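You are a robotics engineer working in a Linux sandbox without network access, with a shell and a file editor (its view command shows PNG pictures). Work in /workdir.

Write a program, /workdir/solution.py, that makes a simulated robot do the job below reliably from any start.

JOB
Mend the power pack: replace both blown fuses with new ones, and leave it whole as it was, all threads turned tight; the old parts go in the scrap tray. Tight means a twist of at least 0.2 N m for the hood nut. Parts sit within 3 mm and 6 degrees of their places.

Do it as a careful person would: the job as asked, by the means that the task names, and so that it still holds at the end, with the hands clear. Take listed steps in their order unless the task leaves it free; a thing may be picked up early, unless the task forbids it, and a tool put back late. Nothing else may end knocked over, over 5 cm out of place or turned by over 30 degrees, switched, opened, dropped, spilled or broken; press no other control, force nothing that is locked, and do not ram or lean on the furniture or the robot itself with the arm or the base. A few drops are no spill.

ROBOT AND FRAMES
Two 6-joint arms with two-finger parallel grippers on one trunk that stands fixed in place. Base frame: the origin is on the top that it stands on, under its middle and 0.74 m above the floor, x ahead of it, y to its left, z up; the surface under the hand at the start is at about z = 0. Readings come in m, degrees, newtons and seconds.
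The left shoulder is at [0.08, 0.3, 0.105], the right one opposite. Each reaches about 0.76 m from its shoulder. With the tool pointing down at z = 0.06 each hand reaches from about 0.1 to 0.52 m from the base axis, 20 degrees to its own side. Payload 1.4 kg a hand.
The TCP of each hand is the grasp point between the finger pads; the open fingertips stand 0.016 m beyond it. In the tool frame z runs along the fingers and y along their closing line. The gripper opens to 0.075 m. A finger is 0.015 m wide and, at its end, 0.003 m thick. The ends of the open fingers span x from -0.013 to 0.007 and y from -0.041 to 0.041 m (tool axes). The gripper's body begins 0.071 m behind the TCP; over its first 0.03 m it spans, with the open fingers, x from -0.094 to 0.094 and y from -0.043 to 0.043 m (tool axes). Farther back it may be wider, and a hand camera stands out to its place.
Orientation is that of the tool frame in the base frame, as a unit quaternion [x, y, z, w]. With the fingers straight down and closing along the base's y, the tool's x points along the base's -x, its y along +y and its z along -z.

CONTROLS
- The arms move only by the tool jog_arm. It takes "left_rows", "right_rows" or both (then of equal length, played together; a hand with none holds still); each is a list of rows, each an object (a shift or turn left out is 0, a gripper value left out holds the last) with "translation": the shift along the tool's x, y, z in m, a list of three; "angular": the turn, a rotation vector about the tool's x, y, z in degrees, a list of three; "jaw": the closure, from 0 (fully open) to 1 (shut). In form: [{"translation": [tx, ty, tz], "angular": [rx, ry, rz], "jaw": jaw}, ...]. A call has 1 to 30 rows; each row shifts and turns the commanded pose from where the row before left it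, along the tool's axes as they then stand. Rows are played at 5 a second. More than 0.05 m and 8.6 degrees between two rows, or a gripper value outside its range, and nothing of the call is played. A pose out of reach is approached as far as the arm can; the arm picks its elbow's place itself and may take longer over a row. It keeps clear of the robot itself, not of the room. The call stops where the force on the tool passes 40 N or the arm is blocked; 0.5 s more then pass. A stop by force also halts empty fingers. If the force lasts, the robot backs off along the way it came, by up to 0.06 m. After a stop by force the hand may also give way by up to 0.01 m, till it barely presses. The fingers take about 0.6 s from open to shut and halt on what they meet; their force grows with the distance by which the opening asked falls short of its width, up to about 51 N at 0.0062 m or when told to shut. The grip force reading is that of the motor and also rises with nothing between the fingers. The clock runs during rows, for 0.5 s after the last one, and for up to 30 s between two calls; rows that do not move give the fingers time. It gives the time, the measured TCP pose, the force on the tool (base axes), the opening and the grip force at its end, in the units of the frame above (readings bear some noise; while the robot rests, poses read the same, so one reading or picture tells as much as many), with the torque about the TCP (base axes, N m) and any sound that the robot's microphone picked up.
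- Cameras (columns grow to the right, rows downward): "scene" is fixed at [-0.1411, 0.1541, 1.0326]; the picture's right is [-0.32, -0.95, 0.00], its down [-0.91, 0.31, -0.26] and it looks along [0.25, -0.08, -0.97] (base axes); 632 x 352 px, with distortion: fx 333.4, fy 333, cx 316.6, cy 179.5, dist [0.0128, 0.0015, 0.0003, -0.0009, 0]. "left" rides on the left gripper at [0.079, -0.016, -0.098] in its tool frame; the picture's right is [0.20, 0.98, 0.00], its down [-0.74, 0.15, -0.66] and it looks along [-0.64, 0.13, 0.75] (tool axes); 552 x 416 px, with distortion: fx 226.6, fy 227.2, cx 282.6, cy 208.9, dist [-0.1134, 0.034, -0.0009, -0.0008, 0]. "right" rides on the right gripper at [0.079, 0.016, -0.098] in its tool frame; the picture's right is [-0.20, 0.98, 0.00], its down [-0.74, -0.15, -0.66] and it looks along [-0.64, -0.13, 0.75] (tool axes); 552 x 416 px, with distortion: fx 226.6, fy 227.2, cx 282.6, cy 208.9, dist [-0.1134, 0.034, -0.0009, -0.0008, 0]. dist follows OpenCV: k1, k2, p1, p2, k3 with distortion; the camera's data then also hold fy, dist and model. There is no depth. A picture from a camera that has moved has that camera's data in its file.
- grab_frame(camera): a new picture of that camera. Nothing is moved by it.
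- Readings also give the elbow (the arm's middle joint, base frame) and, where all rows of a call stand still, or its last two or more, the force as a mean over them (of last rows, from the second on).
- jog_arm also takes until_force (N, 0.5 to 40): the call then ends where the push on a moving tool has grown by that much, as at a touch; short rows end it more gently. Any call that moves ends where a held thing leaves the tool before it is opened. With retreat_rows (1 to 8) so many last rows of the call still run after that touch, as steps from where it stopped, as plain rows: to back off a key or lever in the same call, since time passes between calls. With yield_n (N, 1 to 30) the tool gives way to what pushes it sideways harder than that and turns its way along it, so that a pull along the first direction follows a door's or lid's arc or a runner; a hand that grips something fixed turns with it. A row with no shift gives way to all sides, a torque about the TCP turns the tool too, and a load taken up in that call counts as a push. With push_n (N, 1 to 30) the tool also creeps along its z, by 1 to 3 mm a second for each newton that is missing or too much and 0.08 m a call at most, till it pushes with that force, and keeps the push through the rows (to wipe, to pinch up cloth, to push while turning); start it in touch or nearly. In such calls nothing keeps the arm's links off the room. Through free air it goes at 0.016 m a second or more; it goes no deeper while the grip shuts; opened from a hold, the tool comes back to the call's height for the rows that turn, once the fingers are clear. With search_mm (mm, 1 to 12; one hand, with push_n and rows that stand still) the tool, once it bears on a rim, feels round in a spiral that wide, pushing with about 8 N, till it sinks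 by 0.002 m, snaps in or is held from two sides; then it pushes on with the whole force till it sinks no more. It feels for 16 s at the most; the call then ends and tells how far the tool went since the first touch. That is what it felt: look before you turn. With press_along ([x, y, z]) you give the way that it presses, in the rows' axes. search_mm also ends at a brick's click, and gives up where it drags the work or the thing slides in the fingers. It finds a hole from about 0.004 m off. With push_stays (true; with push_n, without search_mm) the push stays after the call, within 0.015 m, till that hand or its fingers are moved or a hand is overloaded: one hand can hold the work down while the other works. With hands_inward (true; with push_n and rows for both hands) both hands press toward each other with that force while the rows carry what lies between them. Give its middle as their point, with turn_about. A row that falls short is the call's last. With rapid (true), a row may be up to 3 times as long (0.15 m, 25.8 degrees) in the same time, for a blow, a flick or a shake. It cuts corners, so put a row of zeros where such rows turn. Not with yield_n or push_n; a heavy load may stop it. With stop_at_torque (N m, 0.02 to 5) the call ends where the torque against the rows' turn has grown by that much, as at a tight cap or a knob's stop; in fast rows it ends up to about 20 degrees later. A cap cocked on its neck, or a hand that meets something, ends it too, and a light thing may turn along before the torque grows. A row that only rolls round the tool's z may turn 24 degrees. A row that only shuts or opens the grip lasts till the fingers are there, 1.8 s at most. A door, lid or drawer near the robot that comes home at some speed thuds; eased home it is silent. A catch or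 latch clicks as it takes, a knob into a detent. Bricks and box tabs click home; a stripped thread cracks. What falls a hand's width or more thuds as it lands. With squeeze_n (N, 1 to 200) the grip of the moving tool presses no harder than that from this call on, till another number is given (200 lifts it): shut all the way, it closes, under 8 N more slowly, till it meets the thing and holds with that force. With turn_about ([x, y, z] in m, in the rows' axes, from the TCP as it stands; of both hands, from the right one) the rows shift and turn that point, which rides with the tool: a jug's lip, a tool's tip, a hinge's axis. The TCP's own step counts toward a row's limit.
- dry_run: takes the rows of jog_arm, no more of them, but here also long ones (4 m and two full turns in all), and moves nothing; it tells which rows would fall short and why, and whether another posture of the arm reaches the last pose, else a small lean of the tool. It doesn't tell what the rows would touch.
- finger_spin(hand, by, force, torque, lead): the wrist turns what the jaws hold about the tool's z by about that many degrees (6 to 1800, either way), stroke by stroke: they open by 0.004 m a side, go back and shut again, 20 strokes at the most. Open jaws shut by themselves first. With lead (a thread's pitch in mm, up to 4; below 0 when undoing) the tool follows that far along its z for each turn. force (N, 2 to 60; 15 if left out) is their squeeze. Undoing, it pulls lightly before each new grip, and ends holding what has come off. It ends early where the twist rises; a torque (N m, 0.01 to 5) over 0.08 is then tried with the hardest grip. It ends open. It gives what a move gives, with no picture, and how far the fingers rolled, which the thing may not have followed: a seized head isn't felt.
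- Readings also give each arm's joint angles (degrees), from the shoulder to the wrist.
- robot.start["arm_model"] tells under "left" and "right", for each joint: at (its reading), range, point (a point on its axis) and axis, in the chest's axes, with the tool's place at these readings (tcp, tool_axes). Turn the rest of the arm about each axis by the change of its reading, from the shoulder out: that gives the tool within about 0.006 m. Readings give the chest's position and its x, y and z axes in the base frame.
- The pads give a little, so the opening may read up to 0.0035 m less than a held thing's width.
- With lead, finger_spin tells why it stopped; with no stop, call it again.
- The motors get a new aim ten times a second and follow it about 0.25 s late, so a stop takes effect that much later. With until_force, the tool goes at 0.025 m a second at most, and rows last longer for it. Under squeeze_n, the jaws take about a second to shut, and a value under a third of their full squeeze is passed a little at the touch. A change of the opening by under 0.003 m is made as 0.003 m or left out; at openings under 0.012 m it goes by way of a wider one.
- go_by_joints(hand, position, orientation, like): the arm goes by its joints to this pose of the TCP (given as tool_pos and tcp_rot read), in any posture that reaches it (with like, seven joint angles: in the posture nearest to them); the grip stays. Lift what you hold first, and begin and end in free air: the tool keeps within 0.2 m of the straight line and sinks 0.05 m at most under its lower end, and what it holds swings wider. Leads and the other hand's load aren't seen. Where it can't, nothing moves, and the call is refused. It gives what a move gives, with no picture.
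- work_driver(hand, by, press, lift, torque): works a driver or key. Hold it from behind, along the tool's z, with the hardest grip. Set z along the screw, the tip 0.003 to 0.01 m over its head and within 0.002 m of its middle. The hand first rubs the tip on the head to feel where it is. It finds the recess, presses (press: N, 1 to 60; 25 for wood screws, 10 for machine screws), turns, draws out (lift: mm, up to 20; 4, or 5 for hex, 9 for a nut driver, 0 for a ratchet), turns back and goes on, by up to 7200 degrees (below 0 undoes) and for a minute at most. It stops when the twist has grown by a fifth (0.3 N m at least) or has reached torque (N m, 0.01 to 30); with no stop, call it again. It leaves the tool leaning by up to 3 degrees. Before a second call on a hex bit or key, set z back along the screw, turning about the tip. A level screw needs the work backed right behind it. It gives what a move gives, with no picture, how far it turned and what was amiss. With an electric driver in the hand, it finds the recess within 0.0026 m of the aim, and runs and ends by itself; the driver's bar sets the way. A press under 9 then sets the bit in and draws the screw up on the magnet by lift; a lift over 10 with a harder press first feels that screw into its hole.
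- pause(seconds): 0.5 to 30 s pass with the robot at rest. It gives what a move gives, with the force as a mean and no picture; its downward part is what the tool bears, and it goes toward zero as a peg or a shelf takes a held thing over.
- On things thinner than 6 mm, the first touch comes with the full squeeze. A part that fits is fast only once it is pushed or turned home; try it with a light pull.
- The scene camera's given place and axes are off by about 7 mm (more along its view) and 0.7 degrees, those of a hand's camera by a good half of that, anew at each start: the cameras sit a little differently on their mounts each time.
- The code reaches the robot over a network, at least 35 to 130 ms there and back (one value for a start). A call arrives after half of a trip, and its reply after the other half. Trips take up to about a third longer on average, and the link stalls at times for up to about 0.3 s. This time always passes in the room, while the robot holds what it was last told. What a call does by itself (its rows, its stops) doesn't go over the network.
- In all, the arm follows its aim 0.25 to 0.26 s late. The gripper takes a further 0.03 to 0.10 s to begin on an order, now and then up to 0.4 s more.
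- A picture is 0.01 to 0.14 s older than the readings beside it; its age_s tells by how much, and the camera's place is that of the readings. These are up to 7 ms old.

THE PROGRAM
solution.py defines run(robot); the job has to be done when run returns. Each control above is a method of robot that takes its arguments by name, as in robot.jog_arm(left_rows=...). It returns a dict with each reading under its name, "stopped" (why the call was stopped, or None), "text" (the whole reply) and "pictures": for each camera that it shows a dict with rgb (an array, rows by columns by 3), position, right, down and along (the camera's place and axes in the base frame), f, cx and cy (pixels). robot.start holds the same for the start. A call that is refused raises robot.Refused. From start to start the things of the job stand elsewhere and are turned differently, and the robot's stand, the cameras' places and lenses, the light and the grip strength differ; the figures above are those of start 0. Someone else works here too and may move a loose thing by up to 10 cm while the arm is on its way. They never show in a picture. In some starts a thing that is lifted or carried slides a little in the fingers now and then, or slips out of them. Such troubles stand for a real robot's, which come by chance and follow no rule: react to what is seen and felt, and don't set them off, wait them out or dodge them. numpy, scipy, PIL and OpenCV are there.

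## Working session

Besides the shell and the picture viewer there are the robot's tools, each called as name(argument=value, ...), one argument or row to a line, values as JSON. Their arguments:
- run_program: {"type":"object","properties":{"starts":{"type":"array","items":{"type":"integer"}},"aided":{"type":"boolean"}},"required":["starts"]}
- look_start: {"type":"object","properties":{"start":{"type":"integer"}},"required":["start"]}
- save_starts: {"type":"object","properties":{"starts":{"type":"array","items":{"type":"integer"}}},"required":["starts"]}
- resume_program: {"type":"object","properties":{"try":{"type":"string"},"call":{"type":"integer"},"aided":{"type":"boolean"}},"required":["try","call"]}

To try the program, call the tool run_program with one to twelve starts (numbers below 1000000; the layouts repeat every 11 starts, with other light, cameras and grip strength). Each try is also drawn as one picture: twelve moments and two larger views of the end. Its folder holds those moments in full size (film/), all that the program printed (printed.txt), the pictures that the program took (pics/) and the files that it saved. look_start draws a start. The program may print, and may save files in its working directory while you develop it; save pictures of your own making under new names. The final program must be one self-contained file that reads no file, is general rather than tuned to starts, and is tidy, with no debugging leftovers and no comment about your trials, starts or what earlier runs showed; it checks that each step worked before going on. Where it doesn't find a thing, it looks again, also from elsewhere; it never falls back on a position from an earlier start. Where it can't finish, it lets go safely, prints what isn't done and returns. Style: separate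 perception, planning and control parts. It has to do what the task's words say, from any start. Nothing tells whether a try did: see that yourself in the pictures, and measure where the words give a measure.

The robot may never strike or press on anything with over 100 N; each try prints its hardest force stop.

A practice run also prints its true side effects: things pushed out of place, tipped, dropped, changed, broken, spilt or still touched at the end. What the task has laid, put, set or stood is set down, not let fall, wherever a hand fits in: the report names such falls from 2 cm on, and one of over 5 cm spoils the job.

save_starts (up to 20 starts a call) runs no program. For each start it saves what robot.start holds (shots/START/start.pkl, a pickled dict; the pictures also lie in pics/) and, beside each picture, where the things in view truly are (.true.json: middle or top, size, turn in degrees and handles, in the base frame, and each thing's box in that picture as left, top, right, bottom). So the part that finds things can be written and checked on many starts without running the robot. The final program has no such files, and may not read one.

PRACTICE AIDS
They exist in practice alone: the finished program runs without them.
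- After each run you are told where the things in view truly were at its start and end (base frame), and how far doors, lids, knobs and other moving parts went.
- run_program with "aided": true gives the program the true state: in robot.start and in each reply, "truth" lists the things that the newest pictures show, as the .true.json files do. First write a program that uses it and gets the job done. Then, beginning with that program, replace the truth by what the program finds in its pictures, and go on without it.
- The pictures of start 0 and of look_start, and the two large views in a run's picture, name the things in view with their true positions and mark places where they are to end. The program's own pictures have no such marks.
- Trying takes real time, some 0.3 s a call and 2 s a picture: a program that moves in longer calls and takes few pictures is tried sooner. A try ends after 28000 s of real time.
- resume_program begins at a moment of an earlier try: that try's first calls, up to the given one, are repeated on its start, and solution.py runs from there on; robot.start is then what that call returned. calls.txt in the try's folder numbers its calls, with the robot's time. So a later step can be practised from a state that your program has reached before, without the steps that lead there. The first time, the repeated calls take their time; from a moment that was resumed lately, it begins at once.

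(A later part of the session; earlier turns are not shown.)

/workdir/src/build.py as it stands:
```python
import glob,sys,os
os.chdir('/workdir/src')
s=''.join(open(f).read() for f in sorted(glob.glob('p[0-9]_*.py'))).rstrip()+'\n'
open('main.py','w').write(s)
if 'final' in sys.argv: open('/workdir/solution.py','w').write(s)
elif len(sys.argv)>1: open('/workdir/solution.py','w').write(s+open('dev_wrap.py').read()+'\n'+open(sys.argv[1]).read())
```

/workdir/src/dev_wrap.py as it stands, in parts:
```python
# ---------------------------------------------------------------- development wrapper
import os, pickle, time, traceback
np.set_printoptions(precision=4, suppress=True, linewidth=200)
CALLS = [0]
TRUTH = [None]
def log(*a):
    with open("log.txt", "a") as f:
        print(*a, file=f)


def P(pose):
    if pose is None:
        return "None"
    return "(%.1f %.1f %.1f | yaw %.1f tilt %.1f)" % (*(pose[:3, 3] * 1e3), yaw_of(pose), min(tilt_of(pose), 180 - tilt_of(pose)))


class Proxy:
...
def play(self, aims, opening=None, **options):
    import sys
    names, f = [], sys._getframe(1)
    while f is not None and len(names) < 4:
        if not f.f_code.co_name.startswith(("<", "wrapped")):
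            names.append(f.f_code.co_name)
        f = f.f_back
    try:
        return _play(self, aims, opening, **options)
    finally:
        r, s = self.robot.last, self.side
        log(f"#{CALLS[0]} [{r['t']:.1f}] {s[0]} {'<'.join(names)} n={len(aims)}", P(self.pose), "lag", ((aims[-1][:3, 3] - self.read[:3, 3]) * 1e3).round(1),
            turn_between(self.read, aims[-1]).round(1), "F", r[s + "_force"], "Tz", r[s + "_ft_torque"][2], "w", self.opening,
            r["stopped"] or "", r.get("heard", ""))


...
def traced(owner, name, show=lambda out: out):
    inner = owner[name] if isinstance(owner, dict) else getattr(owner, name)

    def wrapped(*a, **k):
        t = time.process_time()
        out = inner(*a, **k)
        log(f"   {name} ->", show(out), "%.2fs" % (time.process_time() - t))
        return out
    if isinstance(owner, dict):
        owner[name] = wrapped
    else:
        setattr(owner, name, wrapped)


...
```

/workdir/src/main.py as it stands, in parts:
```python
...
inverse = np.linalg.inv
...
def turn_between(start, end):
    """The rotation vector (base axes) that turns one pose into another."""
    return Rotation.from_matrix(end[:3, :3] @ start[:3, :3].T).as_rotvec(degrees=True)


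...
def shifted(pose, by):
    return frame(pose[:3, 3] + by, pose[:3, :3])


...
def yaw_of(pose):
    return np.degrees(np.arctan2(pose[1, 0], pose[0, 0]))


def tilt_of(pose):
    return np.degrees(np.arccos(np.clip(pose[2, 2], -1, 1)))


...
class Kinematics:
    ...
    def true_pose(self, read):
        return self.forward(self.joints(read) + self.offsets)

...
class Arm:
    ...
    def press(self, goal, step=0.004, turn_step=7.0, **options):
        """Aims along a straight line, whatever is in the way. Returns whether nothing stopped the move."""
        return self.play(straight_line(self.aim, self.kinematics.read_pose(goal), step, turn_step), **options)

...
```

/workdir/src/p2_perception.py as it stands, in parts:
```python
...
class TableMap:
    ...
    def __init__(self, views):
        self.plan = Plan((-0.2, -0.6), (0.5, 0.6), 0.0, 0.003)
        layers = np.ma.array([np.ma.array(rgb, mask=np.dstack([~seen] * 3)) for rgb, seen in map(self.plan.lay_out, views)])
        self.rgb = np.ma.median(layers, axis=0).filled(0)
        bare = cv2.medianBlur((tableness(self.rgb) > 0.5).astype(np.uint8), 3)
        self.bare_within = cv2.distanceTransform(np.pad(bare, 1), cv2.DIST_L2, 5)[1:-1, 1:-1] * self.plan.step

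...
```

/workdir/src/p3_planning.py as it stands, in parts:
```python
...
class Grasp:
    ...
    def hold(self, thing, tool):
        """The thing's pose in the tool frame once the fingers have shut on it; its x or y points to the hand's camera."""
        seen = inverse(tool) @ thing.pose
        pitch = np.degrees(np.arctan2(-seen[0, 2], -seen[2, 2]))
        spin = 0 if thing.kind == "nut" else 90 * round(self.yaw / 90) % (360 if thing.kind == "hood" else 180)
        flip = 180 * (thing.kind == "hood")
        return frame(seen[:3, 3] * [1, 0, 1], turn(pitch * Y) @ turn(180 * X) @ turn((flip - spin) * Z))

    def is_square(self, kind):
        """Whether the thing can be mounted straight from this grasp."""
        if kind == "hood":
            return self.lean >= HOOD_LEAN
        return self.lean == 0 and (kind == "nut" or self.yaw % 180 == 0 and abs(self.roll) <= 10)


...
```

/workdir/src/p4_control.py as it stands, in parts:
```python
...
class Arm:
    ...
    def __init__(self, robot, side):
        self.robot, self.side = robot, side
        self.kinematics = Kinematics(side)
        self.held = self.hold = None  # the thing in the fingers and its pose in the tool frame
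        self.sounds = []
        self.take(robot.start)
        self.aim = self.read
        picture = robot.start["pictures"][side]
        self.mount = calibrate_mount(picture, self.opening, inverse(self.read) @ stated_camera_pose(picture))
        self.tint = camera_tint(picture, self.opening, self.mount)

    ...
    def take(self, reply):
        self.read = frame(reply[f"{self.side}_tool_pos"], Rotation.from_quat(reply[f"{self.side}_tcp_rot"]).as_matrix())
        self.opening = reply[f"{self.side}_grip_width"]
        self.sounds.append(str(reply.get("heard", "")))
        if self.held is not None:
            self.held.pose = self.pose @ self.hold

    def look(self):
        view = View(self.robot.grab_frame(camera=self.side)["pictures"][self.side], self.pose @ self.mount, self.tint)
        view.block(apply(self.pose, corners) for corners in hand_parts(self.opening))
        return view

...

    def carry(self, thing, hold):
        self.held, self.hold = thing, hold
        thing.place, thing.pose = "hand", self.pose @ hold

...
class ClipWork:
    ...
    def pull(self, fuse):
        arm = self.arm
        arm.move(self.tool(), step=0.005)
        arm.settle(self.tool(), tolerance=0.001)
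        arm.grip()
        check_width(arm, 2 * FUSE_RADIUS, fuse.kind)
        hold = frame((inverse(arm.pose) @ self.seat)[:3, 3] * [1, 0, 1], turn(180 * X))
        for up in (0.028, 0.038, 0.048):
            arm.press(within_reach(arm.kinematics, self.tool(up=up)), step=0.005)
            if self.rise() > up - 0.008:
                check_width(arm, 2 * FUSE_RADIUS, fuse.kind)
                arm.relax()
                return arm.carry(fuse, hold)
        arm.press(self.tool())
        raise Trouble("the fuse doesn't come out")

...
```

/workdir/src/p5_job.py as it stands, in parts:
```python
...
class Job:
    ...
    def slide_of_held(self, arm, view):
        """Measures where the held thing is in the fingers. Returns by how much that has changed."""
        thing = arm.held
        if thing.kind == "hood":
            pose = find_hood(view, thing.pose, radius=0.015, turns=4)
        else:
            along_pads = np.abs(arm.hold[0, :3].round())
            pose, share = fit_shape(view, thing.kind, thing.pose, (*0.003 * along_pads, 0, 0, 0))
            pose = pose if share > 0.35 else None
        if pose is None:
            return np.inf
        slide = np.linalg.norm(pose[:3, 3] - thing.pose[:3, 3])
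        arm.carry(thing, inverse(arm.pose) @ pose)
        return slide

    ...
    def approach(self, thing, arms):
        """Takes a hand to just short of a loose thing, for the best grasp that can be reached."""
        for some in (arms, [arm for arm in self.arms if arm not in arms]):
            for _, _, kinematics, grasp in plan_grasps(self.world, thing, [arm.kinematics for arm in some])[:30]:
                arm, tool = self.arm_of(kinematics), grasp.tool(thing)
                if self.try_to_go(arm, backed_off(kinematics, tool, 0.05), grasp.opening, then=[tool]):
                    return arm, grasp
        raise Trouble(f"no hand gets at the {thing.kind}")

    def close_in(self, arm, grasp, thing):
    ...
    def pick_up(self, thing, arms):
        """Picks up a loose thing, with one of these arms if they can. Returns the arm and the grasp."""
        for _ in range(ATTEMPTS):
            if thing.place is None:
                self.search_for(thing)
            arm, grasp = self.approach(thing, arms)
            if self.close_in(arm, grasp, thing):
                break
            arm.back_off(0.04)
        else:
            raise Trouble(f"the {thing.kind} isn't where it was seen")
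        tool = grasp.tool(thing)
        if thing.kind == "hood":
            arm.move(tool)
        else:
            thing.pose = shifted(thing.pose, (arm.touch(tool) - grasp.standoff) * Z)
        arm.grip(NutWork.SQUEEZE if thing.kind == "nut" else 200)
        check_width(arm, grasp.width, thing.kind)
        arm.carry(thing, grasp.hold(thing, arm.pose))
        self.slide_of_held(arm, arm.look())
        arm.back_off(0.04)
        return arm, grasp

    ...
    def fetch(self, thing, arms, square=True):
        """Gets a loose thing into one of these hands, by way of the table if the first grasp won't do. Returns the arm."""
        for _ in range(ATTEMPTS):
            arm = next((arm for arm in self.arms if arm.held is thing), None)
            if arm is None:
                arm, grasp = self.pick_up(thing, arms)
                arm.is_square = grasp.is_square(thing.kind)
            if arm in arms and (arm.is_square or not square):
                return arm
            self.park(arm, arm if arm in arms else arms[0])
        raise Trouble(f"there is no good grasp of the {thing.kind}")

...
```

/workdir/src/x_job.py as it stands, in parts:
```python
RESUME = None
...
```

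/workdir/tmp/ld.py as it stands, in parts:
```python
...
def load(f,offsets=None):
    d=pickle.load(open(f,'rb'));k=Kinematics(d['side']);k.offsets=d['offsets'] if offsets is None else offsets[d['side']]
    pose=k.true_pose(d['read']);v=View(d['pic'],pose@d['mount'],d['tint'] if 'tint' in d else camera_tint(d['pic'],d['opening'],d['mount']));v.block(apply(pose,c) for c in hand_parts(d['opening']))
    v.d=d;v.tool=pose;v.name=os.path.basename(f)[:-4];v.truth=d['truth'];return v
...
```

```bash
            if share < 0.4:
                return self.search_for(nut)
            nut.pose = level(pose[:3, 3] * [1, 1, 0] + work.height * Z)
            work = NutWork(arm, nut)
            arm.move(work.tool(yaw, 0.002), step=0.008)
            work.undo()
            arm.back_off(0.02)
        self.put_aside(nut, arm)

    def remove_hood(self):
        hood = self.hood
        arm = self.arm_near(self.world.pack)
        if hood.place == "pack":
            grasp = Grasp(HANDLE_WIDTH, 0.012, 180 * (facing(arm.kinematics, hood.pose) is hood.pose), HOOD_LEAN)
            self.hover(arm, grasp.tool(hood), 0.03, grasp.opening)
            self.look_at_pack(arm)
            arm.move(grasp.tool(hood), step=0.008)
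            arm.settle(grasp.tool(hood), tolerance=0.001)
            arm.grip()
            check_width(arm, HANDLE_WIDTH, "hood's handle")
            arm.carry(hood, grasp.hold(hood, arm.pose))
            arm.is_square = True
            self.slide_of_held(arm, arm.look())
            arm.move(shifted(arm.pose, HOOD_LIFT * Z), step=0.007)
            self.slide_of_held(arm, arm.look())
        self.put_aside(hood, arm)
        self.inspect_board(arm)

    def inspect_board(self, arm):
        """Looks at the open pack from where the hood is held over it. The clips tell which side is its front."""
        self.hover(arm, self.world.pack @ inverse(self.hood_hold(arm)), 0.045, FULL_OPENING)
        view, pack = self.look_at_pack(arm)
        return max(pack, pack @ level((0, 0, 0), 180), key=lambda pose: clips_seen(view, pose))

    def hood_hold(self, arm):
        pack = Thing("hood", self.world.pack)
        return inverse(Grasp(HANDLE_WIDTH, 0.012, 180 * (facing(arm.kinematics, pack.pose) is pack.pose), HOOD_LEAN).tool(pack)) @ pack.pose

    def clip_work(self, arm, index, pack):
        return ClipWork(arm, facing(arm.kinematics, pack @ frame(HOLDERS[index])))

    def scrap_fuse(self, index):
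        fuse, world = self.blown[index], self.world
        arm = self.arm_near(world.tray)
        if index not in self.emptied:
            self.hover(arm, self.clip_work(arm, index, world.pack).tool(), 0.03, ClipWork.OPENING)
            work = self.clip_work(arm, index, self.look_at_pack(arm)[1])
            arm.move(work.tool(up=0.013), step=0.008)
            arm.settle(work.tool(up=0.013))
            self.clip_work(arm, index, self.look_at_pack(arm)[1]).pull(fuse)
            self.emptied.add(index)
        for _ in range(ATTEMPTS):
            if fuse.place == "tray":
                return
            self.fetch(fuse, [arm], square=False)
            self.set_down(arm, tray_places(world, fuse), "tray", lambda: self.tray_unmoved(arm))
        raise Trouble("the blown fuse doesn't get into the tray")

    def tray_unmoved(self, arm):
        known = self.world.tray
        if not self.sees_tray([arm.look()]):
            self.world.tray = None
            self.search(known, "tray", self.sees_tray)
            return False
        return apart(known, self.world.tray) < 0.008 and np.linalg.norm(turn_between(known, self.world.tray)) < 10

    # ---- putting it together again ---------------------------------------------------

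    def fit_fuse(self, index):
        fuse = self.new[index]
        arm = self.fetch(fuse, self.arms)
        holder = min(self.emptied, key=lambda free: apart(self.world.pack @ frame(HOLDERS[free]), frame(arm.kinematics.base)))
        self.hover(arm, self.clip_work(arm, holder, self.world.pack).ready(), 0.02)
        for _ in range(3):
            for _ in range(2):
                view, pack = self.look_at_pack(arm)
                if self.slide_of_held(arm, view) > 0.002:
                    arm.is_square = False
                    raise Trouble("the fuse has slid in the fingers")
                work = self.clip_work(arm, holder, pack)
                arm.move(work.ready(), step=0.008)
                arm.settle(work.ready())
            if work.push_in():
                break
        else:
            arm.is_square = False
            raise Trouble("the fuse doesn't go into its clips")
        arm.release(work.OPENING, "pack")
        fuse.pose = levelled(work.seat, HOLDERS[holder][2])
        arm.back_off(0.025)
        view, pack = self.look_at_pack(arm)
        if not shows_new_fuse(view, pack @ frame(HOLDERS[holder])):
            fuse.place = None
            raise Trouble("the new fuse isn't in its holder")
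        self.emptied.remove(holder)

    def fit_hood(self):
        hood = self.hood
        arm = self.arm_near(self.world.pack)
        if hood.place != "hand":
            self.seat = self.inspect_board(arm)
        self.fetch(hood, [arm])
        seat = levelled(self.seat, self.seat[2, 3])
        seat = min(seat, seat @ level((0, 0, 0), 180), key=lambda pose: abs(arm.kinematics.joints(pose @ inverse(arm.hold))[5]))
        self.hover(arm, seat @ inverse(arm.hold), HOOD_LIFT)
        for radius, angle in [(0, 0)] + [(0.002, angle) for angle in range(0, 360, 60)]:
            for height in (HOOD_LIFT, 0.017)[radius > 0:]:
                if self.slide_of_held(arm, arm.look()) == np.inf:
                    raise Trouble("the hood can't be made out in the fingers")
                tool = shifted(seat, radius * heading(angle)) @ inverse(arm.hold)
                arm.move(shifted(tool, height * Z), step=0.007)
                arm.settle(shifted(tool, height * Z))
            arm.press(shifted(tool, -0.004 * Z))
            if arm.pose[2, 3] < tool[2, 3] + 0.003:
                break
        else:
            raise Trouble("the hood doesn't go over the studs")
        arm.play(straight_line(arm.aim, arm.read, 0.01))
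        arm.release(HANDLE_WIDTH + 0.024, "pack")
        hood.pose = levelled(hood.pose)
        arm.back_off(0.03)
        self.look_at_pack(arm)

    def fit_nut(self, index):
        stud = max(STUDS, key=lambda stud: -apart(self.hood.pose @ frame(stud), frame(self.arms[index].kinematics.base)))
        arm = self.arms[index]
        nut = min(self.nuts, key=lambda nut: apart(nut.pose, frame(arm.kinematics.base)))
        self.fetch(nut, [arm])
        on_stud = levelled(self.hood.pose @ frame(stud), NUT_FREE)
        tool = level(on_stud[:3, 3], arm.kinematics.bearing(on_stud) + 180 + 30) @ inverse(arm.hold)
        self.hover(arm, tool, 0.03)
        view, hood = self.look_at_pack(arm)
        if self.slide_of_held(arm, view) > 0.0012:
            arm.is_square = False
            raise Trouble("the nut has slid in the fingers")
        tip, share = fit_shape(view, "stud", hood @ frame(stud), (0.0015, 0.0015, 0, 0, 0, 0), reaches=(3, 2, 1.5))
        offset = (inverse(hood) @ tip)[:3, 3] if share > 0.4 else stud
        arm.move(shifted(tool, 0.012 * Z), step=0.008)
        tip = apply(self.look_at_pack(arm)[1], offset)
        work = NutWork(arm, Thing("nut", level(tip + (NUT_FREE - STUD_TOP) * Z)))
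        work.nut = nut
        work.start_thread()
        turns = work.do_up()
        arm.back_off(0.025)
        if turns < 4.5:
            raise Trouble("the nut has jammed before its seat")


HOOD_LIFT = 0.063


def run(robot):
    job = Job(robot)
    job.emptied = set()
    steps = job.steps()
    for what, how, *things in steps:
        how(*things)
    for arm in job.arms:
        job.withdraw(arm)
E
python3 - <<'E'
s=open('/workdir/src/p3_planning.py').read()
s=s.replace('''    def tool(self, thing):
        """The tool's pose for this grasp''','''    @property
    def standoff(self):
        """How much higher than planned the hand stops when its lower fingertip meets the surface."""
        return (self.opening / 2 + 0.0025) * np.sin(np.radians(abs(self.roll)))

    def tool(self, thing):
        """The tool's pose for this grasp''',1)
open('/workdir/src/p3_planning.py','w').write(s)
E
cat > x_job.py <<'E'
RESUME = None
traced(globals(), "fit_shape", lambda o: "%s %.2f" % (P(o[0]), o[1])) if 0 else None
traced(Job, "slide_of_held", lambda o: "%.1f" % (o * 1e3))
traced(NutWork, "do_up")
traced(ClipWork, "push_in")
_sees = Job.sees


def sees(self, thing, views, radius=None):
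    ok = _sees(self, thing, views, radius)
    log("   sees", thing.kind, ok, thing.place, P(thing.pose))
    return ok


Job.sees = sees
traced(Job, "sees_tray")
traced(Job, "approach", lambda o: (o[0].side, o[1]))
traced(Arm, "touch", lambda o: "%.1f" % (o * 1e3))


def show_truth():
    if TRUTH[0]:
        log("   TRUTH", *["%s%s%s/%s" % (o["name"].replace("power pack ", "").replace(" ", ""), [round(x * 1e3) for x in o["centre"]], o["yaw"], o["tilt"])
                          for o in TRUTH[0] if "centre" in o and "leaflet" not in o["name"]])


def run(robot):
    robot = Proxy(robot)
    first = 0
    if RESUME:
        job, first, CALLS[0] = pickle.load(open(RESUME, "rb"))
        for arm in job.arms:
            arm.robot = robot
    else:
        job = Job(robot)
        job.emptied = set()
    try:
        for i, (what, how, *things) in enumerate(job.steps()):
            if i < first:
                continue
            for arm in job.arms:
                arm.robot = None
            views, job.views = job.views, job.views if i < 3 else []
            pickle.dump((job, i, CALLS[0]), open(f"step{i}_{CALLS[0]}.p", "wb"))
            job.views = views
            for arm in job.arms:
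                arm.robot = robot
            log("=====", i, what, "call", CALLS[0])
            how(*things)
            show_truth()
        for arm in job.arms:
            job.withdraw(arm)
        print("done", CALLS[0])
    except Exception:
        print("step", i, traceback.format_exc()[-500:])
E
python3 build.py x_job.py; cd ../tmp; cat > t21.py <<'E'
from ld import *
k=Kinematics('right')
for kind,g in (('hood',Grasp(0.015,0.012,0,12)),('hood',Grasp(0.015,0.012,180,12)),('nut',Grasp(0.026,0.008,40,10)),('new fuse',Grasp(0.01,0.007,180,10,0)),('new fuse',Grasp(0.01,0.007,0,0,10)),('new fuse',Grasp(0.038,0.005,270,10))):
    t=Thing(kind,level((0.2,-0.3,0.005),33));tool=g.tool(t);h=g.hold(t,tool)
    print(kind,P(tool@h),P(t.pose),h[:3,0].round(2))
print(stroke_range(k,Thing('nut',level((0.135,-0.132,0.097)))),stroke_range(Kinematics('left'),Thing('nut',level((0.135,0.012,0.097)))))
ims=[]
for i in range(11,22):
    pack,vs=survey_views(f'/workdir/runs/029_start{i}');w=true_world(vs,pack);w.things[0].place='pack'
    w.things+=[Thing('new fuse',f,'table') for f in w.fuses]
    L=w.leaflet;w.leaflet=None;w.table=TableMap([v.behind(w.screens()) for v in vs]);w.leaflet=w.table.find_leaflet()
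    im=bgr(w.table.rgb);im[w.table.bare_within<0.001]=(0,0,255);out=[rel(w.leaflet,L)];t0=time.time()
    ks=[Kinematics('left'),Kinematics('right')]
    for kind,k,pose,hold in (('nut',ks[0],pack@frame(STUDS[0]),frame(0.012*Z,turn(180*X))),('nut',ks[1],pack@frame(STUDS[1]),frame(0.012*Z,turn(180*X))),('hood',ks[1],pack,None)):
        t=w.things[0] if kind=='hood' else Thing(kind,pose,'hand')
        if kind=='hood': g=Grasp(0.015,0.012,180,12);hold=g.hold(t,g.tool(t))
        else: w.things.append(t)
        tools=plan_set_downs(w,k,t,hold,0.04,table_places(w,t,[k]));t.pose=tools[0]@hold;t.place='table'
        c=corners_of(boxes_of(t)[0]);out.append('%.0f'%(1e3*distance_to(lattice(c.min(0),c.max(0),0.01) if 0 else c,w.obstacles([t])).min()))
        cv2.polylines(im,[cv2.convexHull(((c-w.table.plan.points[0,0])[:,:2]/0.003).astype(np.int32))],True,(0,255,255),1)
    print(i,*out,'%.1fs'%(time.time()-t0));ims.append(im.transpose(1,0,2)[::-1,::-1].copy())
tile(ims,'/workdir/tmp/a.png',4,1.0,[str(i) for i in range(11,22)])
E
python3 t21.py
```

```text
hood (200.0 -300.0 5.0 | yaw 33.0 tilt 0.0) (200.0 -300.0 5.0 | yaw 33.0 tilt 0.0) [-0.98 -0.    0.21]
hood (200.0 -300.0 5.0 | yaw 33.0 tilt 0.0) (200.0 -300.0 5.0 | yaw 33.0 tilt 0.0) [ 0.98  0.   -0.21]
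nut (200.0 -300.0 5.0 | yaw -107.0 tilt 0.0) (200.0 -300.0 5.0 | yaw 33.0 tilt 0.0) [ 0.98  0.   -0.17]
new fuse (200.0 -300.0 5.0 | yaw 33.0 tilt 0.0) (200.0 -300.0 5.0 | yaw 33.0 tilt 0.0) [ 0.98  0.   -0.17]
new fuse (200.0 -300.0 5.0 | yaw -147.0 tilt 10.0) (200.0 -300.0 5.0 | yaw 33.0 tilt 0.0) [1. 0. 0.]
new fuse (200.0 -300.0 5.0 | yaw 33.0 tilt 0.0) (200.0 -300.0 5.0 | yaw 33.0 tilt 0.0) [ 0.  1. -0.]
[np.float64(-54.05734945001174), np.float64(185.94265054998826)] [np.float64(-190.4034244745058), np.float64(39.596575525494174)]
11 ( -2.4   3.0   0.0  -0.7) 63 105 70 2.4s
12 ( -1.6   2.4   0.0   0.4) 87 57 45 1.9s
13 (  3.7   3.4   0.0   0.0) 88 83 65 2.3s
14 (  3.1   3.3   0.0  -0.3) 138 74 76 2.4s
15 ( -3.8   2.2   0.0  -0.4) 122 94 72 2.2s
16 (  0.2   2.1   0.0   0.3) 46 77 50 2.2s
17 ( -4.6   3.1   0.0  -0.4) 122 79 48 2.3s
18 (  3.9   2.1   0.0  -0.8) 73 76 60 2.4s
19 (  2.8   2.6   0.0   0.2) 82 73 48 2.5s
20 ( -0.9   2.3   0.0  -0.0) 71 71 39 2.2s
21 (-17.3   3.2   0.0  -1.5) 102 102 50 2.3s
```

View /workdir/tmp/a.png

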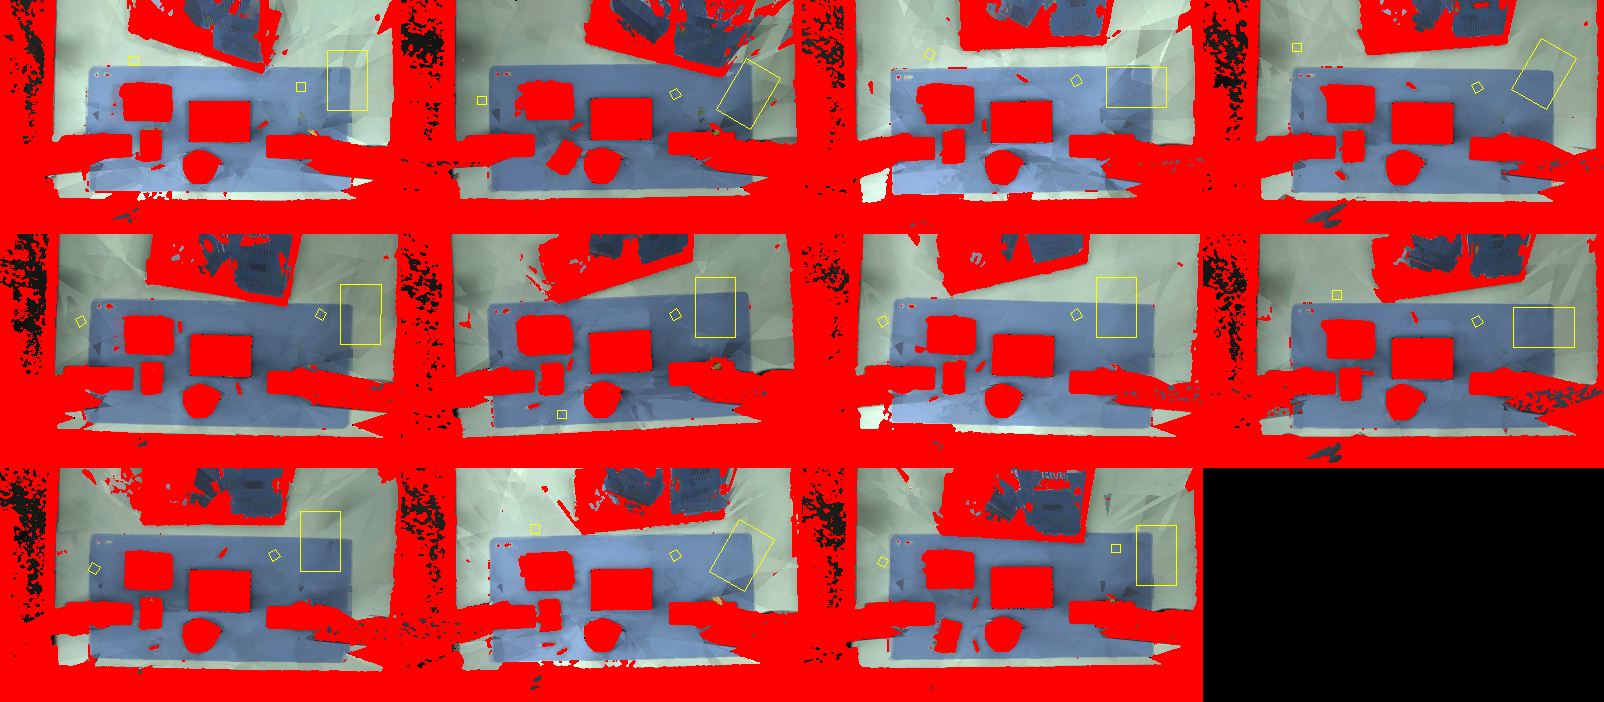

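```bash
cd /workdir/src && sed -i 's/bare = cv2.medianBlur((tableness(self.rgb) > 0.5).astype(np.uint8), 3)/bare = cv2.medianBlur((tableness(self.rgb) > 0.5).astype(np.uint8), 9)/' p2_perception.py && python3 build.py x_job.py
```

```text
(no output)
```

run_program(
  starts=[6],
  aided=true,
)

```text
start 6: the program ran to its end; ended at 0 s after 0 calls; force stops 0; side effects: none; picture: runs/030_start6/film.png
truly, at the start (base frame, m): power pack hood middle [0.135, -0.06, 0.082], turned -90.0 degrees; new fuse middle [0.0, 0.2, 0.005], turned 114.0 degrees; new fuse middle [0.1, 0.066, 0.005], turned 141.0 degrees; hood nut middle [0.135, 0.012, 0.097], turned -90.0 degrees; scrap tray top [0.19, 0.155, 0.004], turned -90.0 degrees; scrap tray middle [0.19, 0.155, 0.011], turned -90.0 degrees; power pack leaflet middle [0.454, -0.019, 0.133], turned -76.0 degrees; nail brush middle [0.46, 0.62, 0.137], turned -10.0 degrees; power pack chassis middle [0.135, -0.06, 0.051], turned -90.0 degrees; fuse rest middle [0.065, 0.145, 0.011], turned -90.0 degrees; cross screwdriver middle [0.62, 0.64, 0.135], turned -70.0 degrees
truly, at the end (base frame, m): power pack hood middle [0.135, -0.06, 0.082], turned -90.0 degrees; new fuse middle [0.0, 0.2, 0.005], turned 114.0 degrees; new fuse middle [0.1, 0.066, 0.005], turned 141.0 degrees; hood nut middle [0.135, 0.012, 0.097], turned -90.0 degrees; scrap tray top [0.19, 0.155, 0.004], turned -90.0 degrees; scrap tray middle [0.19, 0.155, 0.011], turned -90.0 degrees; power pack leaflet middle [0.454, -0.019, 0.133], turned -76.0 degrees; nail brush middle [0.46, 0.62, 0.137], turned -10.0 degrees; power pack chassis middle [0.135, -0.06, 0.051], turned -90.0 degrees; fuse rest middle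 [0.065, 0.145, 0.011], turned -90.0 degrees; cross screwdriver middle [0.62, 0.64, 0.135], turned -70.0 degrees
step 0 Traceback (most recent call last):
  File "solution.py", line 1928, in run
    pickle.dump((job, i, CALLS[0]), open(f"step{i}_{CALLS[0]}.p", "wb"))
    ~~~~~~~~~~~^^^^^^^^^^^^^^^^^^^^^^^^^^^^^^^^^^^^^^^^^^^^^^^^^^^^^^^^^
_pickle.PicklingError: Can't pickle <class '<run_path>.Job'>: import of module '<run_path>' failed
```

```bash
cd /workdir/src && cat >> dev_wrap.py <<'E'


def dump_state(state, name):
    class Out(pickle.Pickler):
        def persistent_id(self, o):
            if isinstance(o, Proxy):
                return "robot"
            if isinstance(o, type) and globals().get(o.__name__) is o and o.__module__ == Proxy.__module__:
                return o.__name__
    with open(name, "wb") as f:
        Out(f).dump(state)


def load_state(name, robot):
    class In(pickle.Unpickler):
        def persistent_load(self, key):
            return robot if key == "robot" else globals()[key]
    return In(open(name, "rb")).load()
E
python3 - <<'E'
s=open('x_job.py').read()
s=s.replace('''pickle.load(open(RESUME, "rb"))
        for arm in job.arms:
            arm.robot = robot
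''','''load_state(RESUME, robot)
''')
s=s.replace('''            for arm in job.arms:
                arm.robot = None
''','').replace('''            for arm in job.arms:
                arm.robot = robot
''','').replace('pickle.dump((job, i, CALLS[0]), open(f"step{i}_{CALLS[0]}.p", "wb"))','dump_state((job, i, CALLS[0]), f"step{i}_{CALLS[0]}.p")')
open('x_job.py','w').write(s)
E
python3 build.py x_job.py; wc -l main.py ../solution.py p*.py
```

```text
  1793 main.py
  1951 ../solution.py
    16 p0_head.py
   200 p1_geometry.py
   437 p2_perception.py
   374 p3_planning.py
   318 p4_control.py
   448 p5_job.py
  5537 total
```

run_program(
  starts=[6],
  aided=true,
)

```text
start 6: the program ran to its end; ended at 189 s after 109 calls; force stops 0; side effects: pp nut0 is still touched; picture: runs/031_start6/film.png
truly, at the start (base frame, m): power pack hood middle [0.135, -0.06, 0.082], turned -90.0 degrees; new fuse middle [0.0, 0.2, 0.005], turned 114.0 degrees; new fuse middle [0.1, 0.066, 0.005], turned 141.0 degrees; hood nut middle [0.135, 0.012, 0.097], turned -90.0 degrees; scrap tray top [0.19, 0.155, 0.004], turned -90.0 degrees; scrap tray middle [0.19, 0.155, 0.011], turned -90.0 degrees; power pack leaflet middle [0.454, -0.019, 0.133], turned -76.0 degrees; nail brush middle [0.46, 0.62, 0.137], turned -10.0 degrees; power pack chassis middle [0.135, -0.06, 0.051], turned -90.0 degrees; fuse rest middle [0.065, 0.145, 0.011], turned -90.0 degrees; cross screwdriver middle [0.62, 0.64, 0.135], turned -70.0 degrees
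truly, at the end (base frame, m): power pack hood middle [0.135, -0.06, 0.082], turned -90.0 degrees; new fuse middle [0.0, 0.2, 0.005], turned 114.0 degrees; new fuse middle [0.1, 0.066, 0.005], turned 141.0 degrees; hood nut middle [0.133, 0.016, 0.131], turned -4.0 degrees; scrap tray top [0.19, 0.155, 0.004], turned -90.0 degrees; power pack chassis middle [0.135, -0.06, 0.051], turned -90.0 degrees; fuse rest middle [0.065, 0.145, 0.011], turned -90.0 degrees; scrap tray middle [0.19, 0.155, 0.011], turned -90.0 degrees; power pack leaflet middle [0.454, -0.019, 0.133], turned -76.0 degrees
step 3 ne 1945, in run
    how(*things)
    ~~~^^^^^^^^^
  File "solution.py", line 1642, in remove_nut
    self.put_aside(nut, arm)
    ~~~~~~~~~~~~~~^^^^^^^^^^
  File "solution.py", line 1622, in put_aside
    self.park(self.fetch(thing, [arm], square=False))
              ~~~~~~~~~~^^^^^^^^^^^^^^^^^^^^^^^^^^^^
  File "solution.py", line 1615, in fetch
    if arm in arms and (arm.is_square or not square):
                        ^^^^^^^^^^^^^
AttributeError: 'Arm' object has no attribute 'is_square'
```

```bash
cd /workdir/src && python3 - <<'E'
s=open('p4_control.py').read()
s=s.replace('''    def carry(self, thing, hold):
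        self.held, self.hold = thing, hold
''','''    def carry(self, thing, hold, square=True):
        self.held, self.hold, self.is_square = thing, hold, square
''').replace('''        self.sounds = []
        self.take(robot.start)''','''        self.is_square = False  # whether it can be mounted from this hold
        self.sounds = []
        self.take(robot.start)''')
open('p4_control.py','w').write(s)
s=open('p5_job.py').read()
s=s.replace("arm.carry(thing, inverse(arm.pose) @ pose)","arm.carry(thing, inverse(arm.pose) @ pose, arm.is_square)")
s=s.replace("arm.carry(thing, grasp.hold(thing, arm.pose))","arm.carry(thing, grasp.hold(thing, arm.pose), grasp.is_square(thing.kind))")
s=s.replace('''                arm, grasp = self.pick_up(thing, arms)
                arm.is_square = grasp.is_square(thing.kind)
''','''                arm = self.pick_up(thing, arms)
''').replace("        return arm, grasp\n\n    def set_down","        return arm\n\n    def set_down").replace("Returns the arm and the grasp.","Returns the arm.").replace("            arm.is_square = True\n","")
open('p5_job.py','w').write(s)
s=open('dev_wrap.py').read()
i=s.index('        log(f"#{CALLS[0]}');j=s.index('def look(self)')
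s=s[:i]+'''        f1 = lambda v: " ".join("%.1f" % x for x in v)
        p = self.pose
        log(f"#{CALLS[0]} {s[0]} {'<'.join(names[:3])} {len(aims)} ({f1(p[:3, 3] * 1e3)} y{wrapped(yaw_of(p) - 180):.0f} t{180 - tilt_of(p):.1f}) lag", f1((aims[-1][:3, 3] - self.read[:3, 3]) * 1e3),
            "/ %.1f" % turn_between(self.read, aims[-1])[2], "Fz", r[s + "_force"][2], "Tz", r[s + "_ft_torque"][2], "w%.1f" % (self.opening * 1e3),
            r["stopped"] or "", r.get("heard", ""))


'''+s[j:]
s=s.replace("def wrapped(*a","def _wrapped(*a").replace("owner[name] = wrapped","owner[name] = _wrapped").replace("name, wrapped)","name, _wrapped)").replace('("<", "wrapped")','("<", "_wrapped")')
open('dev_wrap.py','w').write(s)
E
python3 build.py x_job.py; awk '/===== 2/{f=1} f' ../runs/031_start6/log.txt | cut -c1-170 | sed 's/<remove_nut//; s/<run//' | awk 'NR<22 || NR>56'; ls ../runs/031_start6/*.p
```

```text
===== 2 find the tray and the new fuses call 58
   sees_tray -> True 2.99s
   sees new fuse True table (103.0 66.1 5.0 | yaw -40.3 tilt 0.0)
   sees new fuse True table (6.7 199.3 5.0 | yaw -67.4 tilt 0.0)
   TRUTH hood[135, -60, 82]-90.0/0 newfuse[0, 200, 5]114.0/0 newfuse[100, 66, 5]141.0/0 hoodnut[135, 12, 97]-90.0/0 hoodnut[135, -132, 97]-90.0/0 chassis[135, -60, 51]-90
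===== 3 take the first nut off call 58
#60 [93.8] l go<try_to_go<hover n=9 (139.0 9.5 135.6 | yaw 105.4 tilt 0.5) lag [-0.8  0.2 -1.5] [ 0.5  0.1 -0.3] F [-0.8, 2.8, -1.9] Tz 0.03 w 0.04  
   look 061_l_look_at_pack
   find_hood -> (134.2 -61.9 -0.6 | yaw -91.5 tilt 0.1) 0.37s
#62 [95.4] l press<move n=3 (137.0 11.0 112.4 | yaw 105.4 tilt 0.1) lag [-1.3 -0.3 -1.4] [-0.1 -0.  -0.3] F [1.3, -2.0, 1.1] Tz -0.04 w 0.04  
#63 [96.2] l release<regrip<undo n=1 (137.1 11.1 112.4 | yaw 105.4 tilt 0.1) lag [-1.4 -0.4 -1.4] [-0.1 -0.  -0.3] F [0.8, 0.2, 0.7] Tz 0.01 w 0.04  
#64 [98.2] l swing<regrip<undo n=7 (136.1 10.4 110.1 | yaw -4.9 tilt 0.2) lag [-0.5  0.4 -0.1] [-0.   0.2 -0.4] F [-0.6, -0.2, 0.4] Tz 0.04 w 0.04  
#65 [99.6] l grip<regrip<undo n=1 (135.8 8.9 110.5 | yaw -5.1 tilt 0.3) lag [-0.2  1.9 -0.5] [ 0.2  0.3 -0.1] F [0.7, -0.3, 0.0] Tz 0.0 w 0.0248  
#66 [102.8] l swing<stroke<undo n=13 (136.6 10.2 109.6 | yaw -140.9 tilt 0.5) lag [-0.9  0.5  0.4] [-0.3  0.4  0.6] F [1.9, -2.0, 1.8] Tz -0.08 w 0.0248  
#67 [103.8] l release<regrip<undo n=1 (136.8 10.7 110.0 | yaw -140.7 tilt 0.1) lag [-1.1  0.  -0. ] [-0.   0.1  0.3] F [1.1, -0.2, 0.6] Tz -0.02 w 0.04  
#68 [107.1] l swing<regrip<undo n=13 (136.1 10.9 110.3 | yaw -5.4 tilt 0.3) lag [-0.5 -0.1  0.3] [-0.3 -0.1  0. ] F [-0.8, 2.8, -1.4] Tz 0.06 w 0.04  
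#69 [108.5] l grip<regrip<undo n=1 (135.7 9.0 111.3 | yaw -5.4 tilt 0.2) lag [-0.1  1.8 -0.7] [ 0.2 -0.1  0. ] F [-0.4, -0.4, -0.5] Tz -0.02 w 0.0245  
#70 [111.8] l swing<stroke<undo n=13 (137.3 10.3 110.1 | yaw -140.6 tilt 0.5) lag [-1.6  0.4  0.5] [-0.3  0.4  0.2] F [1.1, 0.1, 1.4] Tz -0.05 w 0.0245  
#71 [112.8] l release<regrip<undo n=1 (136.3 10.8 109.6 | yaw -140.5 tilt 0.2) lag [-0.6 -0.1  1. ] [-0.2  0.2  0.1] F [0.1, 0.4, -0.6] Tz 0.02 w 0.0403  
#72 [116.0] l swing<regrip<undo n=13 (135.2 11.4 110.9 | yaw -5.3 tilt 0.2) lag [ 0.4 -0.6  0.3] [-0.2 -0.1 -0.1] F [-0.1, 3.1, -1.5] Tz 0.06 w 0.0403  
#73 [117.4] l grip<regrip<undo n=1 (135.6 8.9 111.3 | yaw -5.5 tilt 0.3) lag [ 0.   1.9 -0.1] [0.2 0.3 0.1] F [1.0, 1.7, 0.3] Tz 0.01 w 0.025  
#109 [189.3] l press<move<back_off n=2 (136.6 15.7 143.1 | yaw -140.2 tilt 1.1) lag [ 0.2 -2.8  2.2] [-0.4 -0.   0. ] F [-2.0, 3.1, -2.3] Tz 0.02 w 0.0243  
../runs/031_start6/step0_0.p
../runs/031_start6/step1_6.p
../runs/031_start6/step2_58.p
../runs/031_start6/step3_58.p
```

```bash
cd /workdir/src && cat > rs.sh <<'E'
#!/bin/bash
# usage: rs.sh RUN STEP   (no args: no resume)
cd /workdir/src
if [ -z "$1" ]; then sed -i 's|^RESUME = .*|RESUME = None|' x_job.py; else f=$(ls /workdir/runs/$1*/step$2_*.p | tail -1); echo $f; sed -i "s|^RESUME = .*|RESUME = '$f'|" x_job.py; fi
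python3 build.py x_job.py
E
chmod +x rs.sh; python3 - <<'E'
import pickle
s=open('x_job.py').read()
s=s.replace('''            arm.robot = robot
''','')
s=s.replace('''load_state(RESUME, robot)
''','''load_state(RESUME, robot)
''')
open('x_job.py','w').write(s)
E
./rs.sh 031 3; sed -n 58,60p ../runs/031_start6/calls.txt | cut -c1-120
```

```text
/workdir/runs/031_start6/step3_58.p
58 61.3 s grab_frame
59 91.4 s dry_run
60 93.8 s jog_arm
```

resume_program(
  try="031_start6",
  call=58,
  aided=true,
)

```text
start 6: the program ran to its end; ended at 279 s after 118 calls; force stops 0; side effects: none; picture: runs/032_start6/film.png
truly, at the start (base frame, m): power pack hood middle [0.135, -0.06, 0.082], turned -90.0 degrees; new fuse middle [0.0, 0.2, 0.005], turned 114.0 degrees; new fuse middle [0.1, 0.066, 0.005], turned 141.0 degrees; hood nut middle [0.135, 0.012, 0.097], turned -90.0 degrees; scrap tray top [0.19, 0.155, 0.004], turned -90.0 degrees; scrap tray middle [0.19, 0.155, 0.011], turned -90.0 degrees; power pack leaflet middle [0.454, -0.019, 0.133], turned -76.0 degrees; nail brush middle [0.46, 0.62, 0.137], turned -10.0 degrees; power pack chassis middle [0.135, -0.06, 0.051], turned -90.0 degrees; fuse rest middle [0.065, 0.145, 0.011], turned -90.0 degrees; cross screwdriver middle [0.62, 0.64, 0.135], turned -70.0 degrees
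truly, at the end (base frame, m): power pack hood middle [0.135, -0.06, 0.082], turned -90.0 degrees; new fuse middle [0.0, 0.2, 0.005], turned 114.0 degrees; new fuse middle [0.1, 0.066, 0.005], turned 141.0 degrees; hood nut middle [0.253, 0.323, 0.007], turned -44.0 degrees; hood nut middle [0.134, -0.132, 0.103], turned 143.0 degrees; scrap tray top [0.19, 0.155, 0.004], turned -90.0 degrees; power pack chassis middle [0.135, -0.06, 0.051], turned -90.0 degrees; scrap tray middle [0.19, 0.155, 0.011], turned -90.0 degrees; fuse rest middle [0.065, 0.145, 0.011], turned -90.0 degrees; power pack leaflet middle [0.454, -0.019, 0.133], turned -76.0 degrees; nail brush middle [0.46, 0.62, 0.137], turned -10.0 degrees
step 4 "solution.py", line 1100, in press
    return self.play(straight_line(self.aim, self.kinematics.read_pose(goal), step, turn_step), **options)
           ~~~~~~~~~^^^^^^^^^^^^^^^^^^^^^^^^^^^^^^^^^^^^^^^^^^^^^^^^^^^^^^^^^^^^^^^^^^^^^^^^^^^^^^^^^^^^^^
  File "solution.py", line 1843, in play
    return _play(self, aims, opening, **options)
  File "solution.py", line 1088, in play
    raise Trouble(f"the {lost.kind} slipped out of the fingers")
<run_path>.Trouble: the nut slipped out of the fingers
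```

```bash
cd /workdir; awk '/#10[5-9]/{f=1} f' runs/032_start6/log.txt | cut -c1-190 | awk 'NR<30'; echo ...; tail -9 runs/032_start6/log.txt | cut -c1-250
```

```text
#105 l settle<regrip<undo 1 (136.3 10.7 116.4 y175 t0.2) lag 0.4 -1.2 -0.5 / -0.1 Fz -0.9 Tz -0.02 w40.0  
#106 l grip<regrip<undo 1 (136.8 9.3 116.4 y175 t0.3) lag -0.1 0.2 -0.5 / -0.1 Fz -0.5 Tz -0.02 w24.5  
#107 l swing<stroke<undo 13 (137.0 11.0 115.6 y40 t0.3) lag -0.8 -0.3 -0.0 / -0.1 Fz 0.1 Tz -0.04 w24.3  
#108 l press<comes_up<undo 3 (137.1 11.8 124.5 y40 t0.6) lag -0.1 -0.9 2.1 / -0.1 Fz -1.9 Tz -0.04 w24.3  
#109 l press<move<back_off 2 (136.5 13.3 142.6 y40 t0.8) lag 0.6 -1.7 1.9 / 0.1 Fz -1.1 Tz 0.01 w24.3  
#111 l go<try_to_go<set_down 14 (258.7 320.3 68.8 y0 t0.3) lag 1.3 -0.3 0.1 / -0.1 Fz -0.1 Tz 0.05 w24.3  
#112 l press<move<set_down 3 (258.5 320.4 33.3 y0 t0.4) lag 1.5 -0.3 -2.3 / -0.0 Fz -0.3 Tz 0.01 w24.3  
#113 l press<touch<set_down 5 (257.9 320.3 17.8 y0 t0.3) lag 2.2 -0.2 -5.8 / -0.1 Fz -0.5 Tz 0.02 w24.3 stopped in row 5 (left hand): the force on the tool changed by as much as was asked; t
#114 l touch<set_down<park 1 (257.9 320.3 17.8 y0 t0.3) lag 0.0 0.0 0.0 / 0.0 Fz 0.1 Tz 0.01 w24.3  
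   touch -> -1.2 0.01s
#115 l release<set_down<park 1 (257.8 320.3 17.7 y0 t0.3) lag 0.1 0.0 0.1 / 0.0 Fz 0.9 Tz 0.02 w36.4  
#116 l press<move<back_off 6 (257.8 321.3 65.5 y0 t0.6) lag 0.2 -1.2 2.2 / 0.0 Fz -1.6 Tz 0.04 w36.4  
   look 117_l_set_down
   sees nut True table (252.9 320.4 7.0 | yaw -179.9 tilt 0.0)
   TRUTH hood[135, -60, 82]-90.0/0 newfuse[0, 200, 5]114.0/0 newfuse[100, 66, 5]141.0/0 hoodnut[253, 323, 7]-44.0/0 scraptray[190, 155, 11]-90.0/0 fuserest[65, 145, 11]-90.0/0 chassis[135, -
===== 4 take the second nut off call 117
#119 l go<withdraw<try_to_go 4 (252.2 351.6 158.3 y15 t4.1) lag 1.0 0.2 1.7 / 0.4 Fz -2.0 Tz 0.03 w36.4  
#121 r go<try_to_go<hover 12 (135.0 -135.5 133.1 y66 t0.0) lag -0.2 1.3 0.9 / 0.0 Fz 1.1 Tz 0.0 w39.6  
   look 122_r_look_at_pack
   find_hood -> (136.1 -62.1 -0.6 | yaw -91.2 tilt 0.1) 0.40s
#123 r press<move<remove_nut 3 (133.6 -135.3 109.8 y66 t0.0) lag -0.1 1.1 1.2 / 0.0 Fz 0.7 Tz 0.0 w39.6  
#124 r release<regrip<undo 1 (133.5 -135.3 109.8 y66 t0.1) lag -0.0 1.1 1.2 / 0.0 Fz -0.4 Tz -0.01 w39.6  
#125 r swing<regrip<undo 7 (134.4 -134.4 108.2 y-54 t0.1) lag -0.9 0.2 1.8 / 0.0 Fz 1.2 Tz 0.05 w39.6  
#126 r grip<regrip<undo 1 (133.9 -134.4 108.5 y-54 t0.3) lag -0.4 0.2 1.2 / 0.0 Fz 1.1 Tz 0.06 w24.8  
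#127 r swing<stroke<undo 14 (133.5 -132.9 110.8 y-174 t0.7) lag 0.1 -1.2 -0.9 / 0.0 Fz 1.7 Tz -0.08 w24.7  
#128 r release<regrip<undo 1 (133.8 -134.3 109.6 y-174 t0.4) lag -0.2 0.1 0.4 / 0.2 Fz 1.0 Tz -0.02 w39.6  
#129 r swing<regrip<undo 14 (132.9 -135.1 109.2 y-54 t0.2) lag 0.6 0.9 1.5 / -0.1 Fz 2.2 Tz 0.06 w39.6  
#130 r grip<regrip<undo 1 (134.2 -134.5 109.7 y-54 t0.5) lag -0.7 0.3 1.0 / 0.2 Fz 0.4 Tz 0.01 w24.7  
#131 r swing<stroke<undo 14 (133.6 -132.9 112.0 y-174 t0.5) lag -0.0 -1.2 -1.3 / 0.5 Fz -0.7 Tz -0.06 w24.5  
...
#168 r swing<stroke<undo 14 (133.9 -133.0 117.5 y-174 t0.6) lag -0.3 -1.1 -2.2 / 0.2 Fz 3.7 Tz -0.08 w24.5  
#169 r press<comes_up<undo 4 (133.5 -133.3 117.9 y-174 t0.6) lag 0.4 0.1 10.7 / -0.0 Fz -10.7 Tz 0.01 w24.5  
#170 r press<comes_up<undo 3 (133.6 -132.7 117.7 y-174 t0.5) lag 0.4 -0.3 -0.2 / 0.0 Fz -0.9 Tz 0.08 w24.5  
#171 r release<regrip<undo 1 (133.4 -132.9 117.9 y-174 t0.8) lag 0.6 -0.1 -0.4 / -0.1 Fz 0.8 Tz -0.01 w40.5  
#172 r swing<regrip<undo 14 (134.2 -133.2 115.8 y-54 t0.4) lag -0.6 -1.0 0.1 / 0.2 Fz 1.3 Tz 0.04 w40.5  
#173 r grip<regrip<undo 1 (133.5 -133.9 115.0 y-54 t0.2) lag 0.1 -0.3 1.0 / 0.2 Fz 0.7 Tz -0.02 w24.5  
#174 r swing<stroke<undo 14 (133.6 -132.5 117.2 y-174 t0.4) lag 0.1 -1.6 -1.2 / 0.2 Fz 2.3 Tz -0.01 w24.5  
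#175 r press<comes_up<undo 4 (133.4 -132.7 126.7 y-174 t0.3) lag 0.2 0.2 1.5 / -0.0 Fz -1.9 Tz -0.03 w25.4  
#176 r press<move<back_off 2 (132.3 -131.5 130.4 y-174 t1.0) lag 0.9 -1.6 16.7 / 0.1 Fz -1.6 Tz -0.05 w0.0 stopped in row 1 (right hand): the held thing left the tool; the commanded pose is now the measured one 
```

```bash
cd /workdir/src && cat > x_t.py <<'E'
def run(robot):
    robot = Proxy(robot)
    job, first, CALLS[0] = load_state(glob.glob('/workdir/runs/032_start6/step4_*.p')[0], robot)
    arm = job.arms[1]; arm.take(robot.start); arm.aim = arm.read
    for k in range(7):
        arm.press(shifted(arm.kinematics.true_pose(arm.aim), 0.004 * Z)); r = robot.last
        arm.look()
        print(k, P(arm.pose), r['right_grip_width'], r['right_grasp_force'], r['right_force'], r['stopped'], [(o['centre'], o['yaw'], o['tilt']) for o in TRUTH[0] if o['name'] == 'hood nut' and o['centre'][1] < 0])
E
sed -i 's/^import os, pickle/import glob, os, pickle/; s/"w%.1f" % (self.opening \* 1e3),/"w%.1f g%.0f" % (self.opening * 1e3, r[s + "_grasp_force"]),/' dev_wrap.py; python3 build.py x_t.py
```

```text
(no output)
```

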